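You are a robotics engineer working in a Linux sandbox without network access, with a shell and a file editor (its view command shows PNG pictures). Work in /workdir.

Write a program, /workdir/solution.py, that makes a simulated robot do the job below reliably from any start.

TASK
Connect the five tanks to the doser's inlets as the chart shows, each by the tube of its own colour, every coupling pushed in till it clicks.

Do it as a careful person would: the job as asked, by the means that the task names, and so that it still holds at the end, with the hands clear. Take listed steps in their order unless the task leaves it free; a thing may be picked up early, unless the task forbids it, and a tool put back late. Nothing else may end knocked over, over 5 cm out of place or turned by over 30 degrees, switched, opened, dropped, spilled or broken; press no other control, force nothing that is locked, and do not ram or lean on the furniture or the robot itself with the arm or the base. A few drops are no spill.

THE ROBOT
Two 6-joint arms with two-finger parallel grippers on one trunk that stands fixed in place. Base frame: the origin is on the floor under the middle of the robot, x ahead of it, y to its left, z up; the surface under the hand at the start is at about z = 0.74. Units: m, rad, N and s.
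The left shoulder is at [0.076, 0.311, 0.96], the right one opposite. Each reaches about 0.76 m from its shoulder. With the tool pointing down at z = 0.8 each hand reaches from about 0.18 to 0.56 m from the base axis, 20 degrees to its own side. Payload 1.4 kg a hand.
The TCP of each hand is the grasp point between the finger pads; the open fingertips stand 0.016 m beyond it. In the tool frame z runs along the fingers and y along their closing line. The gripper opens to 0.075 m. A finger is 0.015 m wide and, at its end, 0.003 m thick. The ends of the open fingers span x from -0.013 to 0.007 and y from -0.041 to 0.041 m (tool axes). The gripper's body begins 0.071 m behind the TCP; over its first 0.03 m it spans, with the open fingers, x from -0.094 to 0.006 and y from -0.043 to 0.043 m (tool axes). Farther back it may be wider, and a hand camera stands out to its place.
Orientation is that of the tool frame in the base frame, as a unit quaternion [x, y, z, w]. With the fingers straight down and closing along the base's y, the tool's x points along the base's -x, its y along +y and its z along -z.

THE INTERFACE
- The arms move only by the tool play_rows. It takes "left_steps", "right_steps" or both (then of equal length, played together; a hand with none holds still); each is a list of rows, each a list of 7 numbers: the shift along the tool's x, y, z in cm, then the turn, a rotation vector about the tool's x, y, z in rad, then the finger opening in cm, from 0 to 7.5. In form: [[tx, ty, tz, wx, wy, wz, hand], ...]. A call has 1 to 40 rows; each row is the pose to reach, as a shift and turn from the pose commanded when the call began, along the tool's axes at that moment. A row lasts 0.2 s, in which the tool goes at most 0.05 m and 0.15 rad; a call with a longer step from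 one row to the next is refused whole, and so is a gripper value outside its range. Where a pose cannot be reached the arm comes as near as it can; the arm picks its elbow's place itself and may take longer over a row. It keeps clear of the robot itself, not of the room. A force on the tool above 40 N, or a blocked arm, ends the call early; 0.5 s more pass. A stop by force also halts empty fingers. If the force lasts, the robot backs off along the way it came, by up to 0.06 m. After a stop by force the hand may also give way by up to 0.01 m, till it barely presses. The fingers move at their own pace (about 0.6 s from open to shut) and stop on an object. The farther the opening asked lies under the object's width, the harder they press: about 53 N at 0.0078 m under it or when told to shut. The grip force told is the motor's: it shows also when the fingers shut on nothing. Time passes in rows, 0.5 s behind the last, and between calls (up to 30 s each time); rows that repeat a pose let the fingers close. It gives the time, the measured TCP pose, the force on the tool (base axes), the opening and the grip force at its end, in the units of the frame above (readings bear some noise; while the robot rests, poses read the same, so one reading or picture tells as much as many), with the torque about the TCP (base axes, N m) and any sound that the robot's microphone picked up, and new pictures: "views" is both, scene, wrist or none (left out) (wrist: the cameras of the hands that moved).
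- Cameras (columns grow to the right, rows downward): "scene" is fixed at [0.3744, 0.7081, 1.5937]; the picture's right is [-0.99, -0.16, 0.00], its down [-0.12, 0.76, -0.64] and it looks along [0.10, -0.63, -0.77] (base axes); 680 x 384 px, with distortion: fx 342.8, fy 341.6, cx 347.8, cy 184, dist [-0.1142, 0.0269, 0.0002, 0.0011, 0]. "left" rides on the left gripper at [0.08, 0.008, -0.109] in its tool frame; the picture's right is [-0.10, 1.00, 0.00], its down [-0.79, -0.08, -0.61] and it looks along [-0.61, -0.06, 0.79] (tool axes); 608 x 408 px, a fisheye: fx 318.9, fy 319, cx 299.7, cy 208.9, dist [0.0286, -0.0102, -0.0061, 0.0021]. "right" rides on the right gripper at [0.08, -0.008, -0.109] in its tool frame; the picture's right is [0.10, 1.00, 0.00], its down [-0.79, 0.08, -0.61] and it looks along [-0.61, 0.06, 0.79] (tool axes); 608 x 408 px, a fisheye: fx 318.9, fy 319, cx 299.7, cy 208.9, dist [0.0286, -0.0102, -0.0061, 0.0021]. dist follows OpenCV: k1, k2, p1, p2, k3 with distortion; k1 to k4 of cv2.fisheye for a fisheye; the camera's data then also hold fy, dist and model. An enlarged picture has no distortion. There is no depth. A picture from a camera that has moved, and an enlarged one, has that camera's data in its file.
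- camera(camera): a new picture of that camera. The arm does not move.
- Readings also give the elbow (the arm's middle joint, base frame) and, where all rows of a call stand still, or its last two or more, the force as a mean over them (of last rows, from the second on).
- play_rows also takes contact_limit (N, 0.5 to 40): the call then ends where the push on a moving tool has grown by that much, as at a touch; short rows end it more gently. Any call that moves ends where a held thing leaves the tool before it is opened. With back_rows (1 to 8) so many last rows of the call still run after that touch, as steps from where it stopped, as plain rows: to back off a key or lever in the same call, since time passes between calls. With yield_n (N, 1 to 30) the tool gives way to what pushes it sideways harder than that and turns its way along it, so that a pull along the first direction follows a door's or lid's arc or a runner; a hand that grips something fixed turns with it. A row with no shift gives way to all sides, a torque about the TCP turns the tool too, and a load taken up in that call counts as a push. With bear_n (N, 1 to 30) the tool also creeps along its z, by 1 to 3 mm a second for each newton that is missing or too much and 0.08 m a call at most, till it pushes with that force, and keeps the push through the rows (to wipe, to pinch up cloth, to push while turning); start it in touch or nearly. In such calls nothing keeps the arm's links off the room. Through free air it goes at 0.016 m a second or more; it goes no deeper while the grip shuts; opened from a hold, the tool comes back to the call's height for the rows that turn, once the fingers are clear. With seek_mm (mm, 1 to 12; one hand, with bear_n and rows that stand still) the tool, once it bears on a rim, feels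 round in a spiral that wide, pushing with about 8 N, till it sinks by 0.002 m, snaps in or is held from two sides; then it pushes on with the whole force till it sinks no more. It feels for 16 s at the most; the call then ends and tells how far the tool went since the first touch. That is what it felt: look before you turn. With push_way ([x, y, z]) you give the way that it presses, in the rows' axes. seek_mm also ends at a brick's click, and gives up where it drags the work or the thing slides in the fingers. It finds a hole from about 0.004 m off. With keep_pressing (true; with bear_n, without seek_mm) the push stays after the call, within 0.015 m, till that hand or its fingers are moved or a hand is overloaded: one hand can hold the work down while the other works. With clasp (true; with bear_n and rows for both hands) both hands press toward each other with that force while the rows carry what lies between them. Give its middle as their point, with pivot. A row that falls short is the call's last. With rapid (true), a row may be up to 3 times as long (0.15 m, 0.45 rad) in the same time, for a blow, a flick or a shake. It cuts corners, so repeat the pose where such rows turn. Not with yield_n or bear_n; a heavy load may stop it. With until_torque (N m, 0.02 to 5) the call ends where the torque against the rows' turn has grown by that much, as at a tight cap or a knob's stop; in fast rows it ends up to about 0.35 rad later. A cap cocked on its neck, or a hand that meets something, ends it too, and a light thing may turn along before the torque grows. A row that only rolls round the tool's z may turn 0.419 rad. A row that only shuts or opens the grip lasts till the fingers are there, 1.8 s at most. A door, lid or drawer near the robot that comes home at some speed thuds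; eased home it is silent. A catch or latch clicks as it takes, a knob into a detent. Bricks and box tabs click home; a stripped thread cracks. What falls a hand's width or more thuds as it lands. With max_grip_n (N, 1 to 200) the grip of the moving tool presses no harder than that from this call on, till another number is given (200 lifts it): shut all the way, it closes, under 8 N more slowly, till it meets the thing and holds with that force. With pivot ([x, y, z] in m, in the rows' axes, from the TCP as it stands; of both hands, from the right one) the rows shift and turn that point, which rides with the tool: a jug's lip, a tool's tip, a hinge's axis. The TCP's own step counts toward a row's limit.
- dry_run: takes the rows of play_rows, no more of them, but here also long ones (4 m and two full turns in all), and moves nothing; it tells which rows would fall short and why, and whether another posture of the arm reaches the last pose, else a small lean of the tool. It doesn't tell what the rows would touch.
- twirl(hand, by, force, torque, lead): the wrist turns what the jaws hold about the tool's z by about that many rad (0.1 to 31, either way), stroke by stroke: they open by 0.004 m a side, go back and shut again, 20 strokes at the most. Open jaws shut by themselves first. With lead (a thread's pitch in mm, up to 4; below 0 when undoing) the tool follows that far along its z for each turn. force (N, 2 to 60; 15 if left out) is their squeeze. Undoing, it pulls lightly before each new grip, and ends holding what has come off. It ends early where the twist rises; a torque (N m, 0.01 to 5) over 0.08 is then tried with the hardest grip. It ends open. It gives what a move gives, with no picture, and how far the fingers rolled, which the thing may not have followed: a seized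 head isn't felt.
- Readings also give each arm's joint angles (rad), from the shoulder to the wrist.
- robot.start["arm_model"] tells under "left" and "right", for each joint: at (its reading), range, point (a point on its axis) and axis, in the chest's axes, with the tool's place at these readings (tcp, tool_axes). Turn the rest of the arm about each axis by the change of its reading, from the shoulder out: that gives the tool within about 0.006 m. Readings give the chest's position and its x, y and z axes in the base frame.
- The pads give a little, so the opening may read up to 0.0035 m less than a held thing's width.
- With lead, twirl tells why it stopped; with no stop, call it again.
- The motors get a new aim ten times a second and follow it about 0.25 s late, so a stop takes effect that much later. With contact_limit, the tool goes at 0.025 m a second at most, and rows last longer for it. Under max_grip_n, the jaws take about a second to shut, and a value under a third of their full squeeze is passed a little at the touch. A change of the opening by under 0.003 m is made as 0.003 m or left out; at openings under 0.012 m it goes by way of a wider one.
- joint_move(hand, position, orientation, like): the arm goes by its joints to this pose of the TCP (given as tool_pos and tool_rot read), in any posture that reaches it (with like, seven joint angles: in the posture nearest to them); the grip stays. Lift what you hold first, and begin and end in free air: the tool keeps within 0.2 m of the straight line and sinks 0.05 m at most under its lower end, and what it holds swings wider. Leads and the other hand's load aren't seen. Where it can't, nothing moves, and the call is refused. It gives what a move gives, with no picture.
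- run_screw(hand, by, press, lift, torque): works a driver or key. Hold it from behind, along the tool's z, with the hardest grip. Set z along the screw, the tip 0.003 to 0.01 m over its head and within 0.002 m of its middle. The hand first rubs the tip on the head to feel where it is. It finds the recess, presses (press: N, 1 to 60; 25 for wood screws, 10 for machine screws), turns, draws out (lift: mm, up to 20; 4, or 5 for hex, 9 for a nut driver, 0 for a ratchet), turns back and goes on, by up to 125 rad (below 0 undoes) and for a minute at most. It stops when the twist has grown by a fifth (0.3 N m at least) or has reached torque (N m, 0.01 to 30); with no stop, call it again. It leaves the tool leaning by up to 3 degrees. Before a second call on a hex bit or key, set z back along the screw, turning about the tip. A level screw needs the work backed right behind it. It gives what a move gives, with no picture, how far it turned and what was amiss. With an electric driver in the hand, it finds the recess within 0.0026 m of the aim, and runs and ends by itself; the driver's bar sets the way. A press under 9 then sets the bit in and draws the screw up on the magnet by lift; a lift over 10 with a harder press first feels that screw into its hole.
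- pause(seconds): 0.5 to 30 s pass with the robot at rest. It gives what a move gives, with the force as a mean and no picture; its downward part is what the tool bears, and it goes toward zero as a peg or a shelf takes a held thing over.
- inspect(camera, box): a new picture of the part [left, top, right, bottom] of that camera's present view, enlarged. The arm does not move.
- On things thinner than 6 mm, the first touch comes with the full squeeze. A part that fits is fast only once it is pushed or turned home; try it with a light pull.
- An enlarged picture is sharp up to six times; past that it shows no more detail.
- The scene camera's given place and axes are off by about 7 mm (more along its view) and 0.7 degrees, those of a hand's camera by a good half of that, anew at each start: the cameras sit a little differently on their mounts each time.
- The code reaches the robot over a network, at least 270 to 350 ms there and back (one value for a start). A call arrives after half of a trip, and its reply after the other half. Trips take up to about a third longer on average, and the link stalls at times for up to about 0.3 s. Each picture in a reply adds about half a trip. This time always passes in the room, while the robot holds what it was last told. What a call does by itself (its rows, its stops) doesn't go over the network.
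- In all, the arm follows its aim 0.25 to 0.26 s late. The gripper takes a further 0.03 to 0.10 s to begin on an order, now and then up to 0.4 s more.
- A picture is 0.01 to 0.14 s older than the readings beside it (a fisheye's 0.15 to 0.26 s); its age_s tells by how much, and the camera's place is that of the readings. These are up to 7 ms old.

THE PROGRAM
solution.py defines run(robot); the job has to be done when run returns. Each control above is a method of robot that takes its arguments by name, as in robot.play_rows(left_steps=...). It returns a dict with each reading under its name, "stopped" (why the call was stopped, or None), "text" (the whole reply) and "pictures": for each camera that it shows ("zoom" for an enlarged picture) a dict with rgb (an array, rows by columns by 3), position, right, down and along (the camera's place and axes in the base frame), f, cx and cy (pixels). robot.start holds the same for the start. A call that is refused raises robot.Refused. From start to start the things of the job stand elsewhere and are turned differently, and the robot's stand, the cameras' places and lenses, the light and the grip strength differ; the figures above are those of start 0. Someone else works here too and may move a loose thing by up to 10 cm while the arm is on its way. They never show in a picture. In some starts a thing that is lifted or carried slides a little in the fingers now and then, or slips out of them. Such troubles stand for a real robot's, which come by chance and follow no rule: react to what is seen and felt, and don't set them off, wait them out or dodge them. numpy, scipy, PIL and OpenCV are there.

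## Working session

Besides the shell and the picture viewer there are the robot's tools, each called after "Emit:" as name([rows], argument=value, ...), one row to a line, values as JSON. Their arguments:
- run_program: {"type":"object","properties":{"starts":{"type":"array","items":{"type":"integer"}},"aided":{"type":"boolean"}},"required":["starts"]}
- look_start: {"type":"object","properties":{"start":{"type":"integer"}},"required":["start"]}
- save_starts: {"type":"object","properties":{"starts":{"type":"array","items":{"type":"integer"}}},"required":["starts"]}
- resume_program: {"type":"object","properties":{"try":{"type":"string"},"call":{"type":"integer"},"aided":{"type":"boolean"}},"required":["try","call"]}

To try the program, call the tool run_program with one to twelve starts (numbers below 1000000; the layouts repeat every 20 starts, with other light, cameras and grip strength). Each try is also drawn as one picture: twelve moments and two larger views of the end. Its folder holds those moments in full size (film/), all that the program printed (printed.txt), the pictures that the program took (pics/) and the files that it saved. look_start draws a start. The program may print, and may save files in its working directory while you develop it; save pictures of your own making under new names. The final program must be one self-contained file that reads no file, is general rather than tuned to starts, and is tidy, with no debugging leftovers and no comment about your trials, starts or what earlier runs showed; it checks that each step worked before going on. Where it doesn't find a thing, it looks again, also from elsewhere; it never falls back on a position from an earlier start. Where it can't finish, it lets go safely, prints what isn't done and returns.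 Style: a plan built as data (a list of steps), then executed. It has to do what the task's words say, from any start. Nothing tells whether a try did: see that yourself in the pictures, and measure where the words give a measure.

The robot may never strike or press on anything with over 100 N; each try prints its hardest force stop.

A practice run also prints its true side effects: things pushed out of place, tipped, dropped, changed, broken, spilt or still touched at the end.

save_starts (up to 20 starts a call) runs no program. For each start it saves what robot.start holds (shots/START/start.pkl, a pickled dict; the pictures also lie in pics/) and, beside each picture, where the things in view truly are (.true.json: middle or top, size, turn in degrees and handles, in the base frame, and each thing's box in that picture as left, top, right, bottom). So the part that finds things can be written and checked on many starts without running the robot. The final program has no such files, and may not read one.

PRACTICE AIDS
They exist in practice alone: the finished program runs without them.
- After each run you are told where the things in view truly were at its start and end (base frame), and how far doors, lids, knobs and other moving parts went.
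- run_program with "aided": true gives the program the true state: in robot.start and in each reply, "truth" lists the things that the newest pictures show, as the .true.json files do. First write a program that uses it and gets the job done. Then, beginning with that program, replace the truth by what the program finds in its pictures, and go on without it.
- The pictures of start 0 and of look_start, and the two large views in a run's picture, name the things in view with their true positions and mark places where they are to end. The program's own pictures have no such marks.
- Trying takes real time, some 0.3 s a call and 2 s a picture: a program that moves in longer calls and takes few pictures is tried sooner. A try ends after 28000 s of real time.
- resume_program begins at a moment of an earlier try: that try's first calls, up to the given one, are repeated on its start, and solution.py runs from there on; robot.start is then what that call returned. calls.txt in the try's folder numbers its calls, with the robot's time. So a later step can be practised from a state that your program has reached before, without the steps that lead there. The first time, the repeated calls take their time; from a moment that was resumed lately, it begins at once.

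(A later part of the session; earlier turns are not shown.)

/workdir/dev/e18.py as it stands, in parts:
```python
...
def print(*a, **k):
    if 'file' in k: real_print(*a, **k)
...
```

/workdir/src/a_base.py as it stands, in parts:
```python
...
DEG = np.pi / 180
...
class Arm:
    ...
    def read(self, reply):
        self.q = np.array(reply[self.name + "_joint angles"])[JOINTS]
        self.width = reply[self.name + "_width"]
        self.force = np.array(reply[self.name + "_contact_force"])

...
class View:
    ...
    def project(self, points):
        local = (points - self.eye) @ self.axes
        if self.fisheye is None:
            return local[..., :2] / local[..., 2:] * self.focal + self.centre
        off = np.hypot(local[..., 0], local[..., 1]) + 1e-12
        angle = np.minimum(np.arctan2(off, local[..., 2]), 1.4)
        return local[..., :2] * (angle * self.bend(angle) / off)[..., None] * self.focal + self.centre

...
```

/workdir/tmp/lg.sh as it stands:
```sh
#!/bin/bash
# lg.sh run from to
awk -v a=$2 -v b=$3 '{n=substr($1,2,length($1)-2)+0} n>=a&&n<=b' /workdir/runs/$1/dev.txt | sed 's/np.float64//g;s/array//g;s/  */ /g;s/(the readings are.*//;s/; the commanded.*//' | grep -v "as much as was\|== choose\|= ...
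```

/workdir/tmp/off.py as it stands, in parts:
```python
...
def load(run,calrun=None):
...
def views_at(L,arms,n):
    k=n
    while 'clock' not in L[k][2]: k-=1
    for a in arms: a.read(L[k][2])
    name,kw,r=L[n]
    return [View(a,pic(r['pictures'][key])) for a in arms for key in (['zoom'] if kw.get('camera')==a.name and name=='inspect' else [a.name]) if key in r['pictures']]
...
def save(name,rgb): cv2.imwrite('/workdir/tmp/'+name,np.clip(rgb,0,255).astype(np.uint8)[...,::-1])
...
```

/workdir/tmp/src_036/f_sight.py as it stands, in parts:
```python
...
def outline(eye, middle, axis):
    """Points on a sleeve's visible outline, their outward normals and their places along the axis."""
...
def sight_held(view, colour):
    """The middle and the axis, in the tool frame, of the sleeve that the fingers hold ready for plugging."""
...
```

```bash
cd /workdir && cat > tmp/hv.py <<'E'
exec(open('/workdir/tmp/off.py').read())
ims=[]
for a in sys.argv[1:]:
    run,n,c=a.split(':'); L,arms,bench=load(run); v=views_at(L,arms,int(n))[0]
    im=np.clip(v.rgb*1.2,0,255).astype(np.uint8).copy(); R=[]
    _f=fit_sleeve
    def fit_sleeve(*a): r=_f(*a); R.append(r); return r
    m,ax=sight_held(v,c); fit_sleeve=_f
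    print(a,m*1000,np.arctan2(ax[2],-ax[0])/DEG,ax[1]/DEG,[round(r[2],2) for r in R],L[int(n)][2]['pictures']['zoom'].get('age_s'))
    M,A=v.tcp+v.tool@m,v.tool@ax
    for p in v.project(outline(v.eye,M,A)[0]): cv2.circle(im,p.round().astype(int).tolist(),2,(255,255,255),-1)
    ims.append(cv2.resize(im,(450,450)))
save('a.jpg',np.hstack(ims))
E
python tmp/hv.py 036_start107:777:blue 036_start107:781:blue 036_start104:182:purple; bash tmp/lg.sh 036_start104 160 172 | grep held
```

```text
036_start107:777:blue [-2.4  0.  12.3] 46.50470129007051 0.13148085170262955 [np.float64(0.7)] 0.259
036_start107:781:blue [-1.2 -0.  13.3] 53.802802519183615 -0.28759400331151724 [np.float64(0.77)] 0.234
036_start104:182:purple [-0.7  2.3 13.5] 47.76158960030496 1.3484589544484993 [np.float64(0.48), np.float64(0.47), np.float64(0.48), np.float64(0.47), np.float64(0.65)] 0.188
[169] sight_held [-2.1 0.1 11.6] tilt 48.0 yaw -0.0 at [441.4 165.8 793.4] true None
[170] sight_held [-1.5 2.4 16.1] tilt 43.2 yaw 1.5 at [447.3 -58.9 788.5] true None
```

View /workdir/tmp/a.jpg

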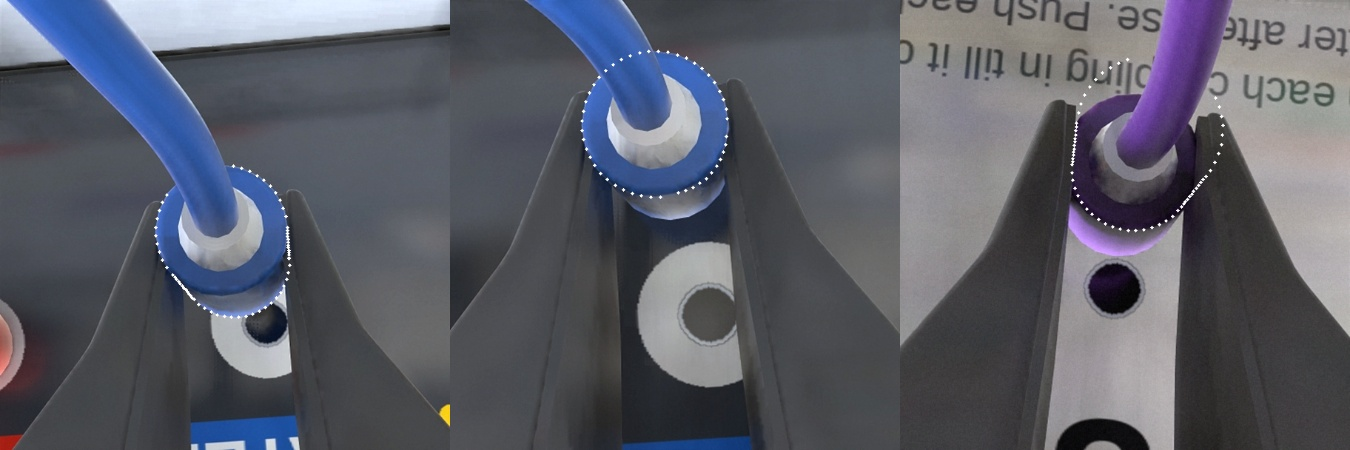

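```bash
cd /workdir && cat > tmp/hs.py <<'E'
import re,glob,numpy as np
np.set_printoptions(precision=1,suppress=True,linewidth=200)
R=[];odd=[]
for d in sorted(glob.glob('runs/02[6-9]_*')+glob.glob('runs/03[0567]_*')):
    try: T=open(d+'/dev.txt').read()
    except: continue
    for m in re.finditer(r'\[(\d+)\] sight_held \[([^\]]*)\] tilt (\S+) yaw (\S+)',T):
        v=list(map(float,m[2].split()))+[float(m[3]),float(m[4])]; R.append(v)
        if abs(v[3]-47.3)>3 or abs(v[1])>1.3: odd.append((d[5:],m[1],v))
R=np.array(R); print(len(R)); print(np.percentile(R,[0,.5,2,10,50,90,98,99.5,100],axis=0).T)
for o in odd: print(*o)
E
python tmp/hs.py
```

```text
937
[[-10.2  -5.5  -5.   -4.1  -2.8  -1.3   0.3   3.6   7.3]
 [ -2.4  -0.7  -0.5  -0.2   0.3   0.9   1.2   2.1   4. ]
 [  4.8   8.1   9.7  11.2  12.5  14.   15.2  17.1  22.6]
 [ 37.6  42.   44.   46.   46.9  48.2  52.6  54.1  55. ]
 [ -3.8  -1.7  -0.8  -0.4   0.1   0.4   0.7   1.2   1.6]]
026_start13 197 [-3.3, 0.7, 10.5, 52.1, 0.6]
026_start13 200 [-3.5, 0.7, 10.8, 52.0, 0.6]
026_start13 388 [-3.7, -0.3, 11.4, 52.4, -1.0]
026_start13 391 [-3.6, -0.2, 11.3, 52.6, -0.8]
026_start13 703 [-4.7, -0.9, 11.6, 53.7, -0.9]
026_start13 707 [0.5, -0.1, 15.0, 52.3, 0.2]
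026_start2 679 [-0.0, 0.1, 9.1, 51.6, 0.4]
026_start2 681 [-0.1, 0.1, 9.2, 51.4, 0.4]
026_start6 267 [-5.3, -0.2, 12.9, 42.1, 0.1]
026_start6 271 [-5.2, -0.1, 12.8, 42.1, 0.2]
026_start6 280 [4.7, 4.0, 17.4, 51.9, -0.7]
026_start6 593 [-5.0, -0.7, 11.6, 51.5, -1.6]
026_start6 595 [-5.0, -0.7, 11.3, 51.1, -1.8]
028_start1 456 [-3.2, -0.3, 10.8, 55.0, -1.2]
028_start1 458 [-3.4, -0.2, 11.0, 54.5, -1.0]
028_start11 337 [-5.2, -0.4, 10.1, 52.2, -1.2]
028_start11 339 [-5.2, -0.2, 10.1, 52.3, -0.4]
028_start3 266 [-3.7, 0.0, 12.4, 51.5, -0.4]
028_start3 269 [-3.8, -0.0, 12.5, 51.4, -0.6]
028_start3 690 [7.3, 3.0, 22.6, 46.3, 1.3]
028_start7 464 [-2.9, 0.0, 11.4, 43.6, 0.1]
028_start7 466 [-2.9, 0.0, 11.5, 43.6, 0.0]
028_start8 252 [-5.0, 1.4, 13.2, 49.3, -0.1]
029_start27 705 [4.5, 0.8, 7.4, 54.9, -0.6]
029_start35 416 [-3.5, -0.1, 11.4, 53.3, -0.5]
029_start35 418 [-3.7, -1.0, 11.7, 52.2, -0.0]
029_start36 322 [-4.1, 0.0, 13.0, 42.8, 0.2]
029_start36 325 [-4.2, 0.0, 13.1, 42.6, 0.1]
029_start37 239 [-4.8, -0.2, 12.0, 54.1, -0.9]
029_start37 241 [-4.8, -0.1, 11.9, 53.9, -0.6]
029_start39 652 [-3.9, 0.4, 12.3, 43.2, 0.0]
029_start39 654 [-4.1, 0.4, 12.6, 42.9, -0.1]
030_start44 562 [-2.8, 0.1, 12.2, 50.9, -0.2]
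030_start44 563 [-3.2, 0.3, 12.3, 44.0, -0.3]
030_start44 567 [-2.8, 0.1, 12.1, 50.9, -0.3]
030_start44 575 [-3.4, 0.4, 12.7, 43.7, -0.2]
030_start44 645 [-3.8, 0.1, 11.6, 40.2, 0.1]
030_start44 930 [-2.8, 0.6, 14.4, 54.1, 0.9]
030_start53 167 [-3.9, 2.1, 10.6, 51.2, 1.3]
030_start53 179 [-5.5, 2.1, 12.0, 52.2, 1.6]
030_start54 320 [-5.0, 0.2, 13.1, 41.5, 0.2]
030_start54 324 [-5.3, 0.2, 13.5, 41.1, 0.2]
030_start54 745 [-2.8, -0.2, 11.2, 52.6, -0.3]
030_start54 749 [-2.9, -0.2, 11.3, 52.6, -0.2]
030_start56 216 [-2.9, 0.4, 15.4, 54.1, 0.2]
030_start56 348 [-3.1, 0.3, 11.1, 44.0, -0.1]
030_start56 360 [-3.2, 0.4, 11.4, 43.8, 0.2]
030_start56 479 [-3.1, -0.2, 10.8, 53.1, -0.4]
030_start56 483 [-3.2, -0.3, 10.8, 52.4, -0.7]
035_start84 168 [-1.0, 0.7, 17.0, 41.7, 0.1]
035_start84 298 [-1.6, -0.2, 9.3, 51.6, -0.6]
035_start84 303 [-1.6, -0.1, 9.4, 51.4, -0.2]
035_start84 400 [-3.4, -0.5, 9.0, 53.9, -1.8]
035_start84 405 [-3.5, -0.3, 9.2, 54.0, -1.0]
035_start84 499 [-0.3, 0.8, 17.6, 37.6, 0.1]
035_start84 614 [-2.8, -0.1, 11.2, 51.3, -0.4]
035_start84 619 [-2.7, -0.1, 11.0, 51.5, -0.3]
036_start101 423 [-2.7, 0.2, 11.6, 53.6, 0.1]
036_start101 429 [-2.8, 0.2, 11.9, 53.5, 0.1]
036_start101 770 [-3.4, 0.2, 12.2, 43.9, 0.5]
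036_start101 775 [-3.4, 0.1, 12.4, 44.0, 0.3]
036_start103 794 [-0.8, 0.8, 5.9, 51.0, 0.3]
036_start104 170 [-1.5, 2.4, 16.1, 43.2, 1.5]
036_start104 182 [-1.0, 2.4, 14.2, 46.5, 1.3]
036_start107 781 [-1.2, -0.0, 13.4, 53.8, -0.3]
036_start107 889 [-3.3, -0.1, 10.1, 52.3, -0.7]
036_start107 893 [-3.3, -0.1, 9.9, 52.0, -0.6]
036_start113 141 [-4.0, 1.1, 11.5, 53.3, 0.7]
036_start113 152 [-4.0, 0.9, 11.5, 53.4, 0.2]
036_start113 241 [-3.8, 0.8, 12.6, 50.4, -0.6]
036_start113 252 [-3.7, 0.8, 12.4, 50.4, -0.4]
037_start103 853 [-10.2, -2.4, 5.4, 46.8, -2.6]
037_start103 1125 [-1.1, 0.7, 13.7, 54.8, 0.1]
```

```bash
cd /workdir; cat mk.sh; wc -l src/*.py; cat src/f_sight.py
```

```text
#!/bin/bash
# build solution.py from src, with optional dev files appended
cd /workdir; cat src/*.py "$@" > solution.py; python -m py_compile solution.py && echo built
  308 src/a_base.py
  164 src/b_calib.py
  137 src/c_rig.py
  117 src/d_bench.py
   52 src/d_chart.py
  118 src/e_map.py
  175 src/f_sight.py
  131 src/g_grasp.py
   82 src/g_order.py
  365 src/h_job.py
   14 src/i_run.py
 1663 total


# -------------------------------------------------------------- close looks

def chroma(rgb, colour):
    """How strongly each pixel shows the colour."""
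    red, green, blue = cv2.split(rgb)
    return {"red": red - np.maximum(green, blue) - np.abs(green - blue),
            "yellow": np.minimum(red, 1.3 * green) - blue,
            "green": green - np.maximum(red, blue),
            "blue": np.minimum(blue - red, 2.5 * (green - red) + 8),
            "purple": np.minimum(1.5 * (red - green), blue - green)}[colour]


def outline(eye, middle, axis):
    """Points on a sleeve's visible outline, their outward normals and their places along the axis."""
    across = unit(np.cross(axis, Z))
    angles = np.linspace(0, 2 * np.pi, 48, endpoint=False)
    spokes = np.outer(np.cos(angles), across) + np.outer(np.sin(angles), np.cross(axis, across))
    parts = []
    for end in (-1, 1):
        rim = middle + end * (SLEEVE_HALF - BEVEL) * axis + (SLEEVE_RADIUS - BEVEL) * spokes
        normal = unit(np.cross(np.cross(axis, spokes), rim - eye))
        normal *= np.sign((normal * (spokes + end * axis)).sum(1))[:, None]
        seen = ((spokes * (rim - eye)).sum(1) < 0) != (end * (rim - eye) @ axis < 0)
        parts.append(np.c_[rim + BEVEL * normal, normal, np.full(48, end * (SLEEVE_HALF - BEVEL))][seen])
    aside = np.cross(axis, np.cross(eye - middle, axis))
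    share, places = SLEEVE_RADIUS / np.linalg.norm(aside), np.linspace(-0.012, 0.012, 12)
    for side in (-1, 1) if share < 0.7 else ():
        normal = unit(aside) * share + side * np.cross(axis, unit(aside)) * np.sqrt(1 - share ** 2)
        parts.append(np.c_[middle + np.outer(places, axis) + SLEEVE_RADIUS * normal, np.tile(normal, (12, 1)), places])
    parts = np.concatenate(parts)
    for place, radius in BEYOND_SLEEVE:
        rays, ball = unit(parts[:, :3] - eye), middle + place * axis - eye
        behind = rays @ ball < np.linalg.norm(parts[:, :3] - eye, axis=1) + 0.001
        parts = parts[~behind | (np.linalg.norm(np.cross(rays, ball), axis=1) > radius)]
    return parts[:, :3], parts[:, 3:6], parts[:, 6]


def fit_sleeve(view, colour, middle, axis, expected):
    """Fits a sleeve to the edges of its colour. Gives its middle, its axis and the share of its outline that agrees."""
    plain = cv2.GaussianBlur(chroma(view.rgb, colour), (0, 0), 0.8)
    # Reflections wash the colour out toward the edges, so at first a part of its strength counts as all of it.
    full = np.percentile(view.sample(outline(view.eye, middle, axis)[0][None] * 0.6 + 0.4 * middle, plain), 75)
    flat = np.tanh(plain / max(0.35 * full, 10)) * 100
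    pixel = np.linalg.norm(middle - view.eye) / view.focal[0]
    for reach, image in ((0.004, flat), (0.0025, flat), (0.0015, flat), (0.001, flat), (0.0005, plain)):
        points, normals, places = outline(view.eye, middle, axis)
        steps = np.linspace(-1, 1, 41) * max(reach, 3 * pixel)
        profiles = view.sample(points[:, None] + steps[:, None] * normals[:, None], image)
        fall = -gaussian_filter1d(profiles, 1.5, axis=1, order=1, mode="nearest")
        edge = (fall * np.exp(-0.5 * (steps / steps[-1]) ** 2)).argmax(1)
        strength = fall[np.arange(len(edge)), edge]
        weight = np.clip(strength / max(np.percentile(strength, 75), 0.2), 0, 1) * (edge % 40 > 0)
        rays = unit(points + steps[edge, None] * normals - view.eye)
        normals = unit(normals - rays * (normals * rays).sum(1, keepdims=True))
        noise = max(0.5 * pixel, 0.0001, reach / 8)

        def gaps(values):
            slant = normals @ unit(values[3:])
            extent = places * slant + (SLEEVE_RADIUS - BEVEL) * np.sqrt(1 - slant ** 2) + BEVEL
            return (normals @ (values[:3] - view.eye) + extent) / noise

        def misses(values):
            robust = 0.5 * weight * np.sign(gaps(values)) * 1.5 * np.sqrt(np.log1p((gaps(values) / 1.5) ** 2))
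            return np.r_[robust, expected(values[:3], unit(values[3:])), 100 * (values[3:] @ values[3:] - 1)]

        values = least_squares(misses, np.r_[middle, axis], method="lm", x_scale=[0.001] * 3 + [0.05] * 3).x
        middle, axis = values[:3], unit(values[3:])
    return middle, axis, np.mean((np.abs(gaps(values)) < 2.5) & (weight > 0.25))


def patch_of(view, colour, point, yaw, length, width, strength):
    """How strongly a level patch round the point shows the colour, and the patch's points. The rack's face mirrors
    what lies before it, but dimly."""
    points = grid(point, heading(yaw), heading(yaw + np.pi / 2), *(np.arange(-size / 2, size / 2, 0.0005) for size in (length, width)))
    rgb = view.sample(points)
    return np.maximum(chroma(rgb, colour), 1) * (colour_labels(rgb, strength) == list(COLOURS).index(colour)), points


def sight_sleeve(view, colour, point, yaw, size):
    """The middle and the yaw of a sleeve that lies near the point."""
    guesses, best = [], (None, None, 0.0)
    for strength in (1.0, 0.55):
        patch, points = patch_of(view, colour, point, yaw, size, size, strength)
        thick, strong = (cv2.GaussianBlur(part, (0, 0), 12, borderType=cv2.BORDER_CONSTANT) for part in (np.sign(patch), patch))
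        if thick.max() > 0.5:
            guesses.append(points[thick * strong > 0.75 * (thick * strong).max()].mean(0))
    for (turn, shift), guess in itertools.product(GUESSES, [*guesses, point]):
        guess = np.r_[(guess + shift * heading(yaw))[:2], TABLE + SLEEVE_RADIUS]

        def expected(middle, axis):
            return np.r_[(middle - guess) / [0.01, 0.01, 0.003], (axis - heading(yaw)) / [0.3, 0.3, 0.04]]

        fit = fit_sleeve(view, colour, guess, heading(yaw + turn), expected)
        middle, axis, agrees = best = max(best, fit, key=lambda fit: fit[2])
        if agrees > 0.95:
            break
    if agrees < 0.6 or not guesses:
        raise Trouble(f"the {colour} coupling is not seen where it was")
    return middle, np.arctan2(axis[1], axis[0])


def sight_tube(view, colour, point, yaw, size):
    """The point of a tube's line that is next to the given one, and the yaw there."""
    patch, points = patch_of(view, colour, point, yaw, 0.032, min(size, 0.05), 0.55)
    patch = gaussian_filter1d(patch, 4, axis=1)
    rows = np.flatnonzero(patch.max(1) > 0.3 * patch.max())
    if len(rows) > 20:
        along, aside = ((points[rows, patch[rows].argmax(1)] - point) @ rot(Z * yaw))[:, :2].T
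        slope, offset = siegelslopes(aside, along)
        near = np.abs(aside - slope * along - offset) < 0.002
        if near.sum() > 20:
            slope, offset = np.polyfit(along[near], aside[near], 1)
            return point + offset * heading(yaw + np.pi / 2), yaw + np.arctan(slope)
    raise Trouble(f"the {colour} tube is not where it was")


def sight_held(view, colour):
    """The middle and the axis, in the tool frame, of the sleeve that the fingers hold ready for plugging."""
    aim, _, up = axes_of(pose_of(HELD, 0, PLUG_TILT))
    steps = np.arange(-0.016, 0.016, 0.0004)
    rear = HELD - 0.4 * SLEEVE_HALF * aim
    points = grid(rear, up, Y, steps, steps)
    mask = colour_labels(view.sample(view.tcp + points @ view.tool.T)) == list(COLOURS).index(colour)
    if mask.sum() < 400:
        raise Trouble(f"the {colour} coupling is not in the hand")
    wide = mask.sum(1) > 0.7 * mask.sum(1).max()
    best = (None, None, 0.0)
    # A label behind the sleeve can mislead the first guess.
    for height, turn in ((steps[wide].max() - 0.0055, 0), *itertools.product((0, -0.003, 0.003), (0, -0.15, 0.15))):
        guess = HELD + up * height

        def expected(middle, axis):
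            off, slant = (middle - view.tcp) @ view.tool - guess, axis @ view.tool
            return np.array([off @ aim / 0.003, off[1] / 0.004, off @ up / 0.004, slant[1] / 0.02, slant @ up / 0.08])

        fit = fit_sleeve(view, colour, view.tcp + view.tool @ guess, view.tool @ unit(aim + turn * up), expected)
        middle, axis, agrees = best = max(best, fit, key=lambda fit: fit[2])
        if agrees > 0.55:
            break
    if agrees < 0.35:
        raise Trouble(f"the {colour} coupling is not clearly seen in the hand")
    return (middle - view.tcp) @ view.tool, axis @ view.tool


def sight_stem(view, colour):
    """The tip of the held coupling's stem in the tool frame, and the tilt of the hand that holds the stem level."""
    middle, axis = sight_held(view, colour)
    return middle + (SLEEVE_HALF + STEM) * axis, np.clip(np.arctan2(axis[2], -axis[0]), *TILTS)


def sight_gap(view, colour, row, socket):
    """How far the sleeve in this socket stands off the face, or None if it is not seen there."""
    seated = socket - SLEEVE_HALF * row.inward

    def expected(middle, axis):
        return np.r_[(middle - seated) / [0.02, 0.004, 0.001], (axis - row.inward) / 0.04]

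    middle, _, agrees = max((fit_sleeve(view, colour, seated - gap * row.inward, row.inward, expected)
                             for gap in (0.0, -0.004, 0.004, 0.009)), key=lambda fit: fit[2])
    inside = view.sample(grid(middle, row.inward, row.leftward, *np.outer((0.010, 0.005), np.linspace(-1, 1, 15))))
    filled = np.mean(colour_labels(inside, 0.55) == list(COLOURS).index(colour))
    return (seated - middle) @ row.inward if agrees > 0.5 and filled > 0.3 else None


def sight_hole(view, row, socket):
    """The middle of the socket's hole on the face, or None if it is not seen."""
    steps = np.arange(-0.016, 0.016, 0.0002)
    points = grid(socket, Z, row.leftward, steps, steps)
    grey = cv2.GaussianBlur(view.sample(points).mean(2), (0, 0), 1.5)
    radii = np.hypot(*np.meshgrid(*[np.arange(-28, 29) * 0.0002] * 2))
    match = cv2.matchTemplate(grey, np.clip((radii - 0.003) / 0.0008, 0, 1).astype(np.float32), cv2.TM_CCOEFF_NORMED)
    best = np.unravel_index(match.argmax(), match.shape)
    return points[best[0] + 28, best[1] + 28] if match[best] > 0.6 else None
```

```bash
cd /workdir; cat src/h_job.py src/i_run.py
```

```text
# ----------------------------------------------------------------- the job

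class Job:
    """The steps of the job. Each checks itself and raises Trouble if it did not work."""

    def __init__(self, robot):
        self.rig = Rig(robot)
        self.arms = self.rig.arms
        self.bench = self.digits = self.table = None
        self.clicked, self.failed, self.tries = set(), [], Counter()
        self.setbacks = 0

    @property
    def holding(self):
        return [arm for arm in self.arms if arm.held]

    def rise(self, arms, height, pace=0.04):
        """Takes hands that are lower straight up and away from the panels."""
        goals = {arm: arm.pose() for arm in arms if arm.pose()[2] < height - 0.01}
        for pose in goals.values():
            pose[[0, 2]] = min(pose[0], self.bench.face - 0.06), height
        if goals:
            self.rig.reach(goals, pace)

    def travel(self, goals):
        """Brings empty hands to their poses by way of the free air over the tubes."""
        self.rise(goals, 0.88)
        above = {arm: pose.copy() for arm, pose in goals.items()}
        for pose in above.values():
            pose[[0, 2]] = min(pose[0], self.bench.face - 0.10), max(pose[2], 0.88)
        self.rig.reach(above)
        self.rig.move(goals, 0.03)

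    def parking(self, arm):
        return pose_of([self.bench.face - 0.14, np.clip(self.bench.middle, -0.05, 0.05) + arm.side * 0.4, 0.95])

    def find_sockets(self):
        self.bench, views = survey(self.rig)
        rack = self.bench.rows["rack"]
        shares = sum(label_colours(view, rack.sockets) for view in views if view.arm is self.arms[0])
        for number, index in zip(*linear_sum_assignment(-shares)):
            self.bench.numbers[list(COLOURS)[index], "rack"] = number
        self.digits = inlet_digits(self.bench.rows["doser"], views)

    def read_chart(self):
        arm, bench, numbers = self.arms[1], self.bench, {}
        middle = np.array([bench.face + 0.33, bench.middle, 1.0])
        for back, aside, height in CHART_VIEWS:
            self.rig.reach({arm: pose_of([bench.face - back, bench.middle + aside, height], 0, 60 * DEG)})
            for colour, shape in chart_lines(self.rig.zoom(arm, middle - 0.05 * Y, 0.5), middle).items():
                if (self.digits @ shape).max() > 0.9:
                    numbers[colour, "doser"] = (self.digits @ shape).argmax()
            if len(set(numbers.values())) == len(COLOURS):
                return bench.numbers.update(numbers)
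        raise Trouble("the chart could not be read")

    def map_table(self):
        bench, views = self.bench, []
        back, shifts = TABLE_VIEWS[self.setbacks % len(TABLE_VIEWS)]
        self.rise(self.arms, 0.9)
        for arm in self.arms:
            arm.opening = 0.075
        for shift in shifts:
            self.rig.reach({arm: pose_of([bench.face - back, bench.middle + shift + arm.side * 0.22, 0.97], 0, -2 * DEG)
                            for arm in self.arms})
            views += self.rig.look(self.arms)
            views += [self.rig.zoom(arm, np.array([bench.face - 0.11, arm.pose()[1], TABLE]), 0.29) for arm in self.arms]
        self.table = TableMap(bench, views, self.table)

    def take(self, grasps, stray=0.02):
        """Aims each hand at its end, which may lie that far from where it is expected, and grips it."""
        rig, expected = self.rig, {arm: grasp.point for arm, grasp in grasps.items()}
        for arm, grasp in grasps.items():
            arm.opening = grasp.opening
        self.travel({arm: grasps[arm].pose(HOVER) if arm in grasps else self.parking(arm)
                     for arm in self.arms if not arm.held})
        for size, height in ((0.05 + 2 * stray, HOVER), (0.07, 0.02)):
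            for arm, grasp in grasps.items():
                self.failed.append(expected[arm])
                sight = sight_tube if grasp.reach else sight_sleeve
                grasp.point, yaw = sight(rig.zoom(arm, grasp.point, size), grasp.colour, grasp.point, grasp.yaw, size)
                if np.linalg.norm(grasp.point - expected[arm]) > stray or not grasp.turn_to(yaw, arm, self.bench):
                    raise Trouble(f"the {grasp.colour} tube has moved")
                self.failed.pop()
            rig.move({arm: grasp.pose(height) for arm, grasp in grasps.items()}, 0.02)
            rig.settle({arm: grasp.pose(height) for arm, grasp in grasps.items()}, 0.0015, 2)
        rig.lower({arm: grasp.pose() for arm, grasp in grasps.items()})
        rig.grip({arm: 0.0 for arm in grasps})
        for arm, grasp in grasps.items():
            arm.held = grasp
        if all(arm.holds for arm in grasps):
            rig.move({arm: grasp.pose(0.02) for arm, grasp in grasps.items()}, 0.015)
        if missed := [arm for arm in grasps if not arm.holds]:
            self.failed += [expected[arm] for arm in missed]
            self.put_down({arm: grasp.pose() for arm, grasp in grasps.items()})
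            raise Trouble(f"the {missed[0].name} hand missed its tube")

    def put_down(self, poses):
        """Lowers the held ends onto the table and lets go of them."""
        self.rig.lower(poses)
        self.rig.grip({arm: arm.held.opening + 0.002 for arm in poses})
        for arm in poses:
            arm.held = None
        self.rig.reach({arm: pose + pose_of(HOVER * Z) for arm, pose in poses.items()}, 0.02)

    def check_hold(self):
        for arm in self.holding:
            if not arm.holds:
                raise Trouble(f"the {arm.name} hand has lost the {arm.held.colour} tube")

    def span(self):
        """The length of the tube between the two hands."""
        return TUBE_LENGTH - sum(arm.held.reach for arm in self.holding)

    def shift(self, arm, goal, height):
        """Draws or swings the held end to another place, that high over the table."""
        self.rig.reach({arm: arm.held.pose(height)}, 0.015)
        self.rig.reach({arm: goal + pose_of(height * Z)}, 0.012)
        self.check_hold()
        self.put_down({arm: goal})

    def lay(self):
        """Lays the held tube straight, with its ends free and beside the loops."""
        for arm in self.holding:
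            if arm.held.stem and arm.locate(arm.held.stem[0])[0] > self.bench.face - 0.015:
                self.rig.move({arm: arm.pose() - pose_of(0.04 * X)}, 0.01)
        places = {arm: laying_place(arm, self.table) for arm in self.holding}
        poses = {arm: carrying(arm, arm.held, self.bench, place, arm.side * 90 * DEG) for arm, place in places.items()}
        self.rise(self.holding, TABLE + 0.15, 0.025)
        for height in (0.15, 0.03):
            self.rig.reach({arm: pose + pose_of(height * Z) for arm, pose in poses.items()}, 0.015)
        self.put_down(poses)

    def lift(self):
        """Draws the tube out from under the loops and takes it up, so that whatever lies on it slides off."""
        if len(self.holding) == 1:
            return self.rise(self.holding, 0.86)
        middle = np.mean([arm.held.point[1] for arm in self.holding])
        for back, height, share, yaw in LIFT:
            goals = {}
            for arm in self.holding:
                x, y = min(arm.held.point[0], self.bench.face - back), middle + arm.side * share * self.span() / 2
                goals[arm] = carrying(arm, arm.held, self.bench, np.array([x, y, height]), arm.side * yaw * DEG)
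            self.rig.move(goals, 0.02)
            self.check_hold()

    def regrasp(self, arm):
        """Puts one end down, with the other hand following, and takes its sleeve ready for plugging."""
        rig, other = self.rig, self.rig.other(arm)
        back, share = RESTS[self.tries["regrasp", arm, arm.held.colour] % len(RESTS)]
        self.tries["regrasp", arm, arm.held.colour] += 1
        down, again = resting_place(arm, self.table, back)
        for height in (0.15, 0.03):
            goals = {arm: down.pose(height)}
            if other.held:
                point = down.point - share * self.span() * heading(down.yaw)
                goals[other] = carrying(other, other.held, self.bench, np.r_[point[:2], TABLE + 0.08 + 0.6 * height],
                                        down.yaw - arm.side * np.pi)
            rig.reach(goals, 0.025)
        self.check_hold()
        self.put_down({arm: down.pose()})
        self.take({arm: again}, 0.06)

    def ready(self, arm, colour, back, height):
        """The pose that holds the stem's tip that far before its socket and that high over it."""
        row = self.bench.rows[ROW_OF[arm.name]]
        point = self.bench.socket(colour, row.kind) - back * row.inward + height * Z
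        return placing(HELD, point - (SLEEVE_HALF + STEM) * row.inward, row.yaw, PLUG_TILT)

    def present(self):
        """Turns both ends to their sockets, high enough for the loop to clear the table, and looks how they are held."""
        self.rise(self.holding, 0.90, 0.025)
        for height in (0.15, 0.0):
            self.rig.move({arm: self.ready(arm, arm.held.colour, 0.03, height) for arm in self.holding}, 0.025)
            self.check_hold()
        for arm in self.holding:
            arm.held.stem = sight_stem(self.rig.zoom(arm, arm.locate(HELD), 0.055), arm.held.colour)
            if (arm.held.stem[0] - HELD) @ AHEAD < SLEEVE_HALF + STEM - 0.0055:
                raise Trouble(f"the {arm.name} fingers would meet the face before the coupling is home")

    def press(self, arm, tip, point, tilt, forces, afresh):
        """Presses the stem's tip at a point with one force after another; afresh, it first draws back and comes in
        straight. Each joint is commanded as far beyond its place as friction and the force hold it back."""
        row = self.bench.rows[ROW_OF[arm.name]]
        goal = arm.solve(placing(tip, point, row.yaw, tilt), arm.q)
        slope = arm.jacobian(goal, point)
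        advance = np.linalg.solve(slope, np.r_[row.inward, 0, 0, 0])
        bend = slope[:3].T @ (row.inward - SLANT * Z) / STIFFNESS
        lead = 0.7 * FRICTION * np.where(advance < 0, -1, 1)
        stops = [goal + lead + bend * force for force in forces]
        if afresh:
            stops[:0] = [goal - 0.013 * advance - 2 * lead] * 2 + list(goal + lead - np.outer([9, 6, 3, 0, 0], advance) / 1000)
        return "snap" in self.rig.run({arm: stops})["text"]

    def aim(self, arm):
        """Touches the face under the hole, where the camera sees over the sleeve. Gives the hole at the depth at
        which the stem's tip meets the face, that tip in the tool frame, the tilt that holds the stem level, and how
        far from its aim the tip comes to rest."""
        rig, colour, row = self.rig, arm.held.colour, self.bench.rows[ROW_OF[arm.name]]
        socket = self.bench.socket(colour, row.kind)
        (tip, tilt), dip, drift = arm.held.stem, DIP, np.zeros(3)
        for _ in range(7):
            point = socket + row.give * row.inward - dip * Z
            self.press(arm, tip, point - drift, tilt, TOUCH, True)
            miss = arm.locate(tip) - point
            deeper = miss @ row.inward
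            drift += 0.7 * (miss - deeper * row.inward)
            if miss[2] < 0.003:
                row.give += deeper
                if abs(deeper) < 0.002:
                    view = rig.zoom(arm, socket - dip * Z / 2, 0.06)
                    hole = sight_hole(view, row, socket + row.give * row.inward)
                    if hole is not None:
                        return hole, *sight_stem(view, colour), drift
                    dip += 0.004
        raise Trouble(f"the {colour} hole in the {row.kind} is not found")

    def thrust(self, arm, tip, tilt, home, hole):
        """Pushes a stem that has found its hole till it clicks."""
        row = self.bench.rows[ROW_OF[arm.name]]
        for force, depth, rock in THRUSTS:
            if (arm.locate(tip) - hole) @ row.inward < depth or arm.width < SLEEVE_RADIUS:
                break
            if self.press(arm, tip, home, np.clip(tilt + rock * DEG, *TILTS), [0, TOUCH[-1], force, force, force, 0], False):
                return True
        return False

    def plug(self, arm):
        """Gets the stem into its hole, each touch making up for the miss of the one before, and pushes it home."""
        colour, row = arm.held.colour, self.bench.rows[ROW_OF[arm.name]]
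        hole, tip, tilt, drift = self.aim(arm)
        aim, jams = hole + 0.002 * row.inward - drift, 0
        for offset in SEARCH @ [row.leftward, Z]:
            clicked = self.press(arm, tip, aim + offset, tilt, TOUCH, True)
            home, miss = aim + offset + 0.011 * row.inward, hole + offset - arm.locate(tip)
            if clicked or self.thrust(arm, tip, tilt, home, hole):
                self.clicked.add((colour, row.kind))
                self.bench.plugged.add((colour, row.kind))
                self.press(arm, tip, home, np.clip(arm.pose()[4], *TILTS), [TOUCH[-1], 20, 20, 0, 0], False)
                return self.let_go(arm)
            self.check_hold()
            jams += (arm.locate(tip) - hole) @ row.inward > 0.005
            if jams > 2:
                break
            aim = aim + 0.7 * (miss - row.inward * (miss @ row.inward))
        raise Trouble(f"the {colour} coupling did not click into the {row.kind}")

    def let_go(self, arm):
        self.rig.grip({arm: 0.026})
        arm.held = None
        away = arm.pose()
        away[:3] -= 0.05 * axes_of(away)[:, 2] - 0.02 * Z
        self.rig.move({arm: away}, 0.015)

    def check_couplings(self):
        """Looks from above at every coupling that has clicked; gives the steps for what is still to be done."""
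        bench, steps = self.bench, []
        for arm in self.arms:
            row, other = bench.rows[ROW_OF[arm.name]], self.rig.other(arm)
            gaps = {colour: None for colour in COLOURS if (colour, row.kind) in self.clicked}
            for aside in (0.0, 0.06, -0.06):
                if unseen := [colour for colour, gap in gaps.items() if gap is None]:
                    above = pose_of([bench.face - 0.03, row.middle[1] + arm.side * aside, 0.97], 0, 20 * DEG)
                    self.travel({arm: arm.nearest(above), other: self.parking(other)})
                    self.rig.call("pause", seconds=1)
                    for colour in unseen:
                        socket = bench.socket(colour, row.kind)
                        gaps[colour] = sight_gap(self.rig.zoom(arm, socket - 0.02 * row.inward, 0.08), colour, row, socket)
            seen = {colour: gap for colour, gap in gaps.items() if gap is not None}
            bench.plugged = {pair for pair in bench.plugged if pair[1] != row.kind} | {(colour, row.kind) for colour in seen}
            usual = np.median(list(seen.values())) if len(seen) > 2 else np.inf
            steps += [("push_home", arm, colour, gap - usual) for colour, gap in seen.items()
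                      if gap - usual > 0.0016 and self.tries["push", arm, colour] < 2]
        if steps or len(bench.connected) < len(COLOURS):
            return steps + PLAN[2:-1]

    def push_home(self, arm, colour, gap):
        """Grips a coupling that sits loose in its socket and pushes it in."""
        rig, row = self.rig, self.bench.rows[ROW_OF[arm.name]]
        self.tries["push", arm, colour] += 1
        arm.opening, pose = 0.03, self.ready(arm, colour, gap - STEM + 0.002, 0.0)
        self.travel({arm: pose + pose_of([-0.02, 0, 0.04]), rig.other(arm): self.parking(rig.other(arm))})
        rig.move({arm: pose}, 0.01)
        rig.settle({arm: pose})
        rig.grip({arm: 0.0})
        tip = HELD + (SLEEVE_HALF + STEM) * AHEAD
        if arm.width > SLEEVE_RADIUS:
            self.thrust(arm, tip, PLUG_TILT, arm.locate(tip) + gap * row.inward, arm.locate(tip) - STEM * row.inward)
        self.let_go(arm)

    def park(self):
        self.travel({arm: self.parking(arm) for arm in self.arms})

    def recover(self):
        """The steps that lead on after a setback."""
        self.setbacks += 1
        for arm in self.holding:
            if not arm.holds:
                arm.held = replace(arm.held, reach=0.025, stem=None) if arm.width > 0.002 else None
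        if self.digits is None:
            return list(PLAN)
        if len(self.bench.numbers) < 2 * len(COLOURS):
            return PLAN[1:]
        return [("lay",), *PLAN[-2:]] if self.holding else PLAN[-2 if self.setbacks % 3 == 2 else 2:]

    def give_up(self):
        """Lets go of the tube where it does no harm, takes the hands away and tells what is not done."""
        self.recover()
        with suppress(Trouble):
            if self.holding:
                self.lay()
        with suppress(Trouble):
            self.rig.grip({arm: 0.03 for arm in self.arms})
            if self.bench:
                self.park()
        print("Not done:", ", ".join(f"the {colour} tube at the {kind}" for colour in COLOURS for kind in PITCH
                                     if not self.bench or (colour, kind) not in self.bench.plugged) or "the last check")

    def plan_shift(self, cost, hard):
        """The steps that untwist two tubes or get an end into the open, if that is worth it."""
        options = []
        for arm, tube in itertools.product(self.arms, self.table.tubes.values()):
            count = self.tries["shift", arm, tube.colour]
            if grasp := cost > 1.2 and count < 3 and len(tube.loose) == 2 and best_grasp(arm, tube, self.table, self.failed, False):
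                after, goal = best_shift(arm, grasp, self.table, hard)
                height = np.clip(tube.free(arm.side) / 4000, 0.02, 0.05) + 0.35 * grasp.reach
                if self.bench.shut_in(grasp.point):
                    height = 0.02
                gain = (cost - after) * (0.6 if grasp.reach else 1) - 0.2 * grasp.cost - count
                options.append((gain, arm, grasp, goal, height))
        if options := [option for option in options if option[0] > 0.7]:
            _, arm, grasp, goal, height = max(options, key=lambda option: option[0])
            self.tries["shift", arm, grasp.colour] += 1
            return [("take", {arm: grasp}), ("shift", arm, goal, height)]

    def plan_connection(self, grasps):
        """The steps that connect a tube."""
        if not all(grasps.values()):
            raise Trouble("no tube can be taken")
        return [("take", grasps), ("lift",), *[("regrasp", arm) for arm in grasps if not grasps[arm].tilt],
                ("present",), *[("plug", arm) for arm in grasps]]

    def choose(self):
        """The steps for the next tube."""
        lines = {colour: tube.line for colour, tube in self.table.tubes.items()}
        covers = [(upper, lower) for upper, lower, _ in self.table.covers]
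        if len(self.bench.connected) == len(COLOURS):
            return []
        if not lines:
            raise Trouble("no loose tube is seen")
        if begun := {colour: lines[colour] for colour, _ in self.bench.plugged if colour in lines}:
            lines, covers = begun, []
        grasps, hard = {}, []
        while True:
            (first, *_), cost = best_order(self.bench, lines, covers, hard)
            if first in grasps:
                break
            tube = self.table.tubes[first]
            grasps[first] = {arm: best_grasp(arm, tube, self.table, self.failed, True) for arm in self.arms if arm.side in tube.loose}
            hard += [(first, tube.spot(arm.side, 0)[0], grasp.cost if grasp else 60)
                     for arm, grasp in grasps[first].items() if not grasp or grasp.cost > 5]
        steps = (not begun and self.plan_shift(cost, hard)) or self.plan_connection(grasps[first])
        return steps + [("map_table",), ("choose",)]


def run(robot):
    job, plan = Job(robot), list(PLAN)
    while plan:
        name, *arguments = plan.pop(0)
        try:
            plan[:0] = getattr(job, name)(*arguments) or []
        except Trouble as trouble:
            print(f"Setback in {name}: {trouble}.")
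            if job.setbacks == SETBACKS:
                return job.give_up()
            plan = job.recover()
    print("All five tubes are connected.")
```

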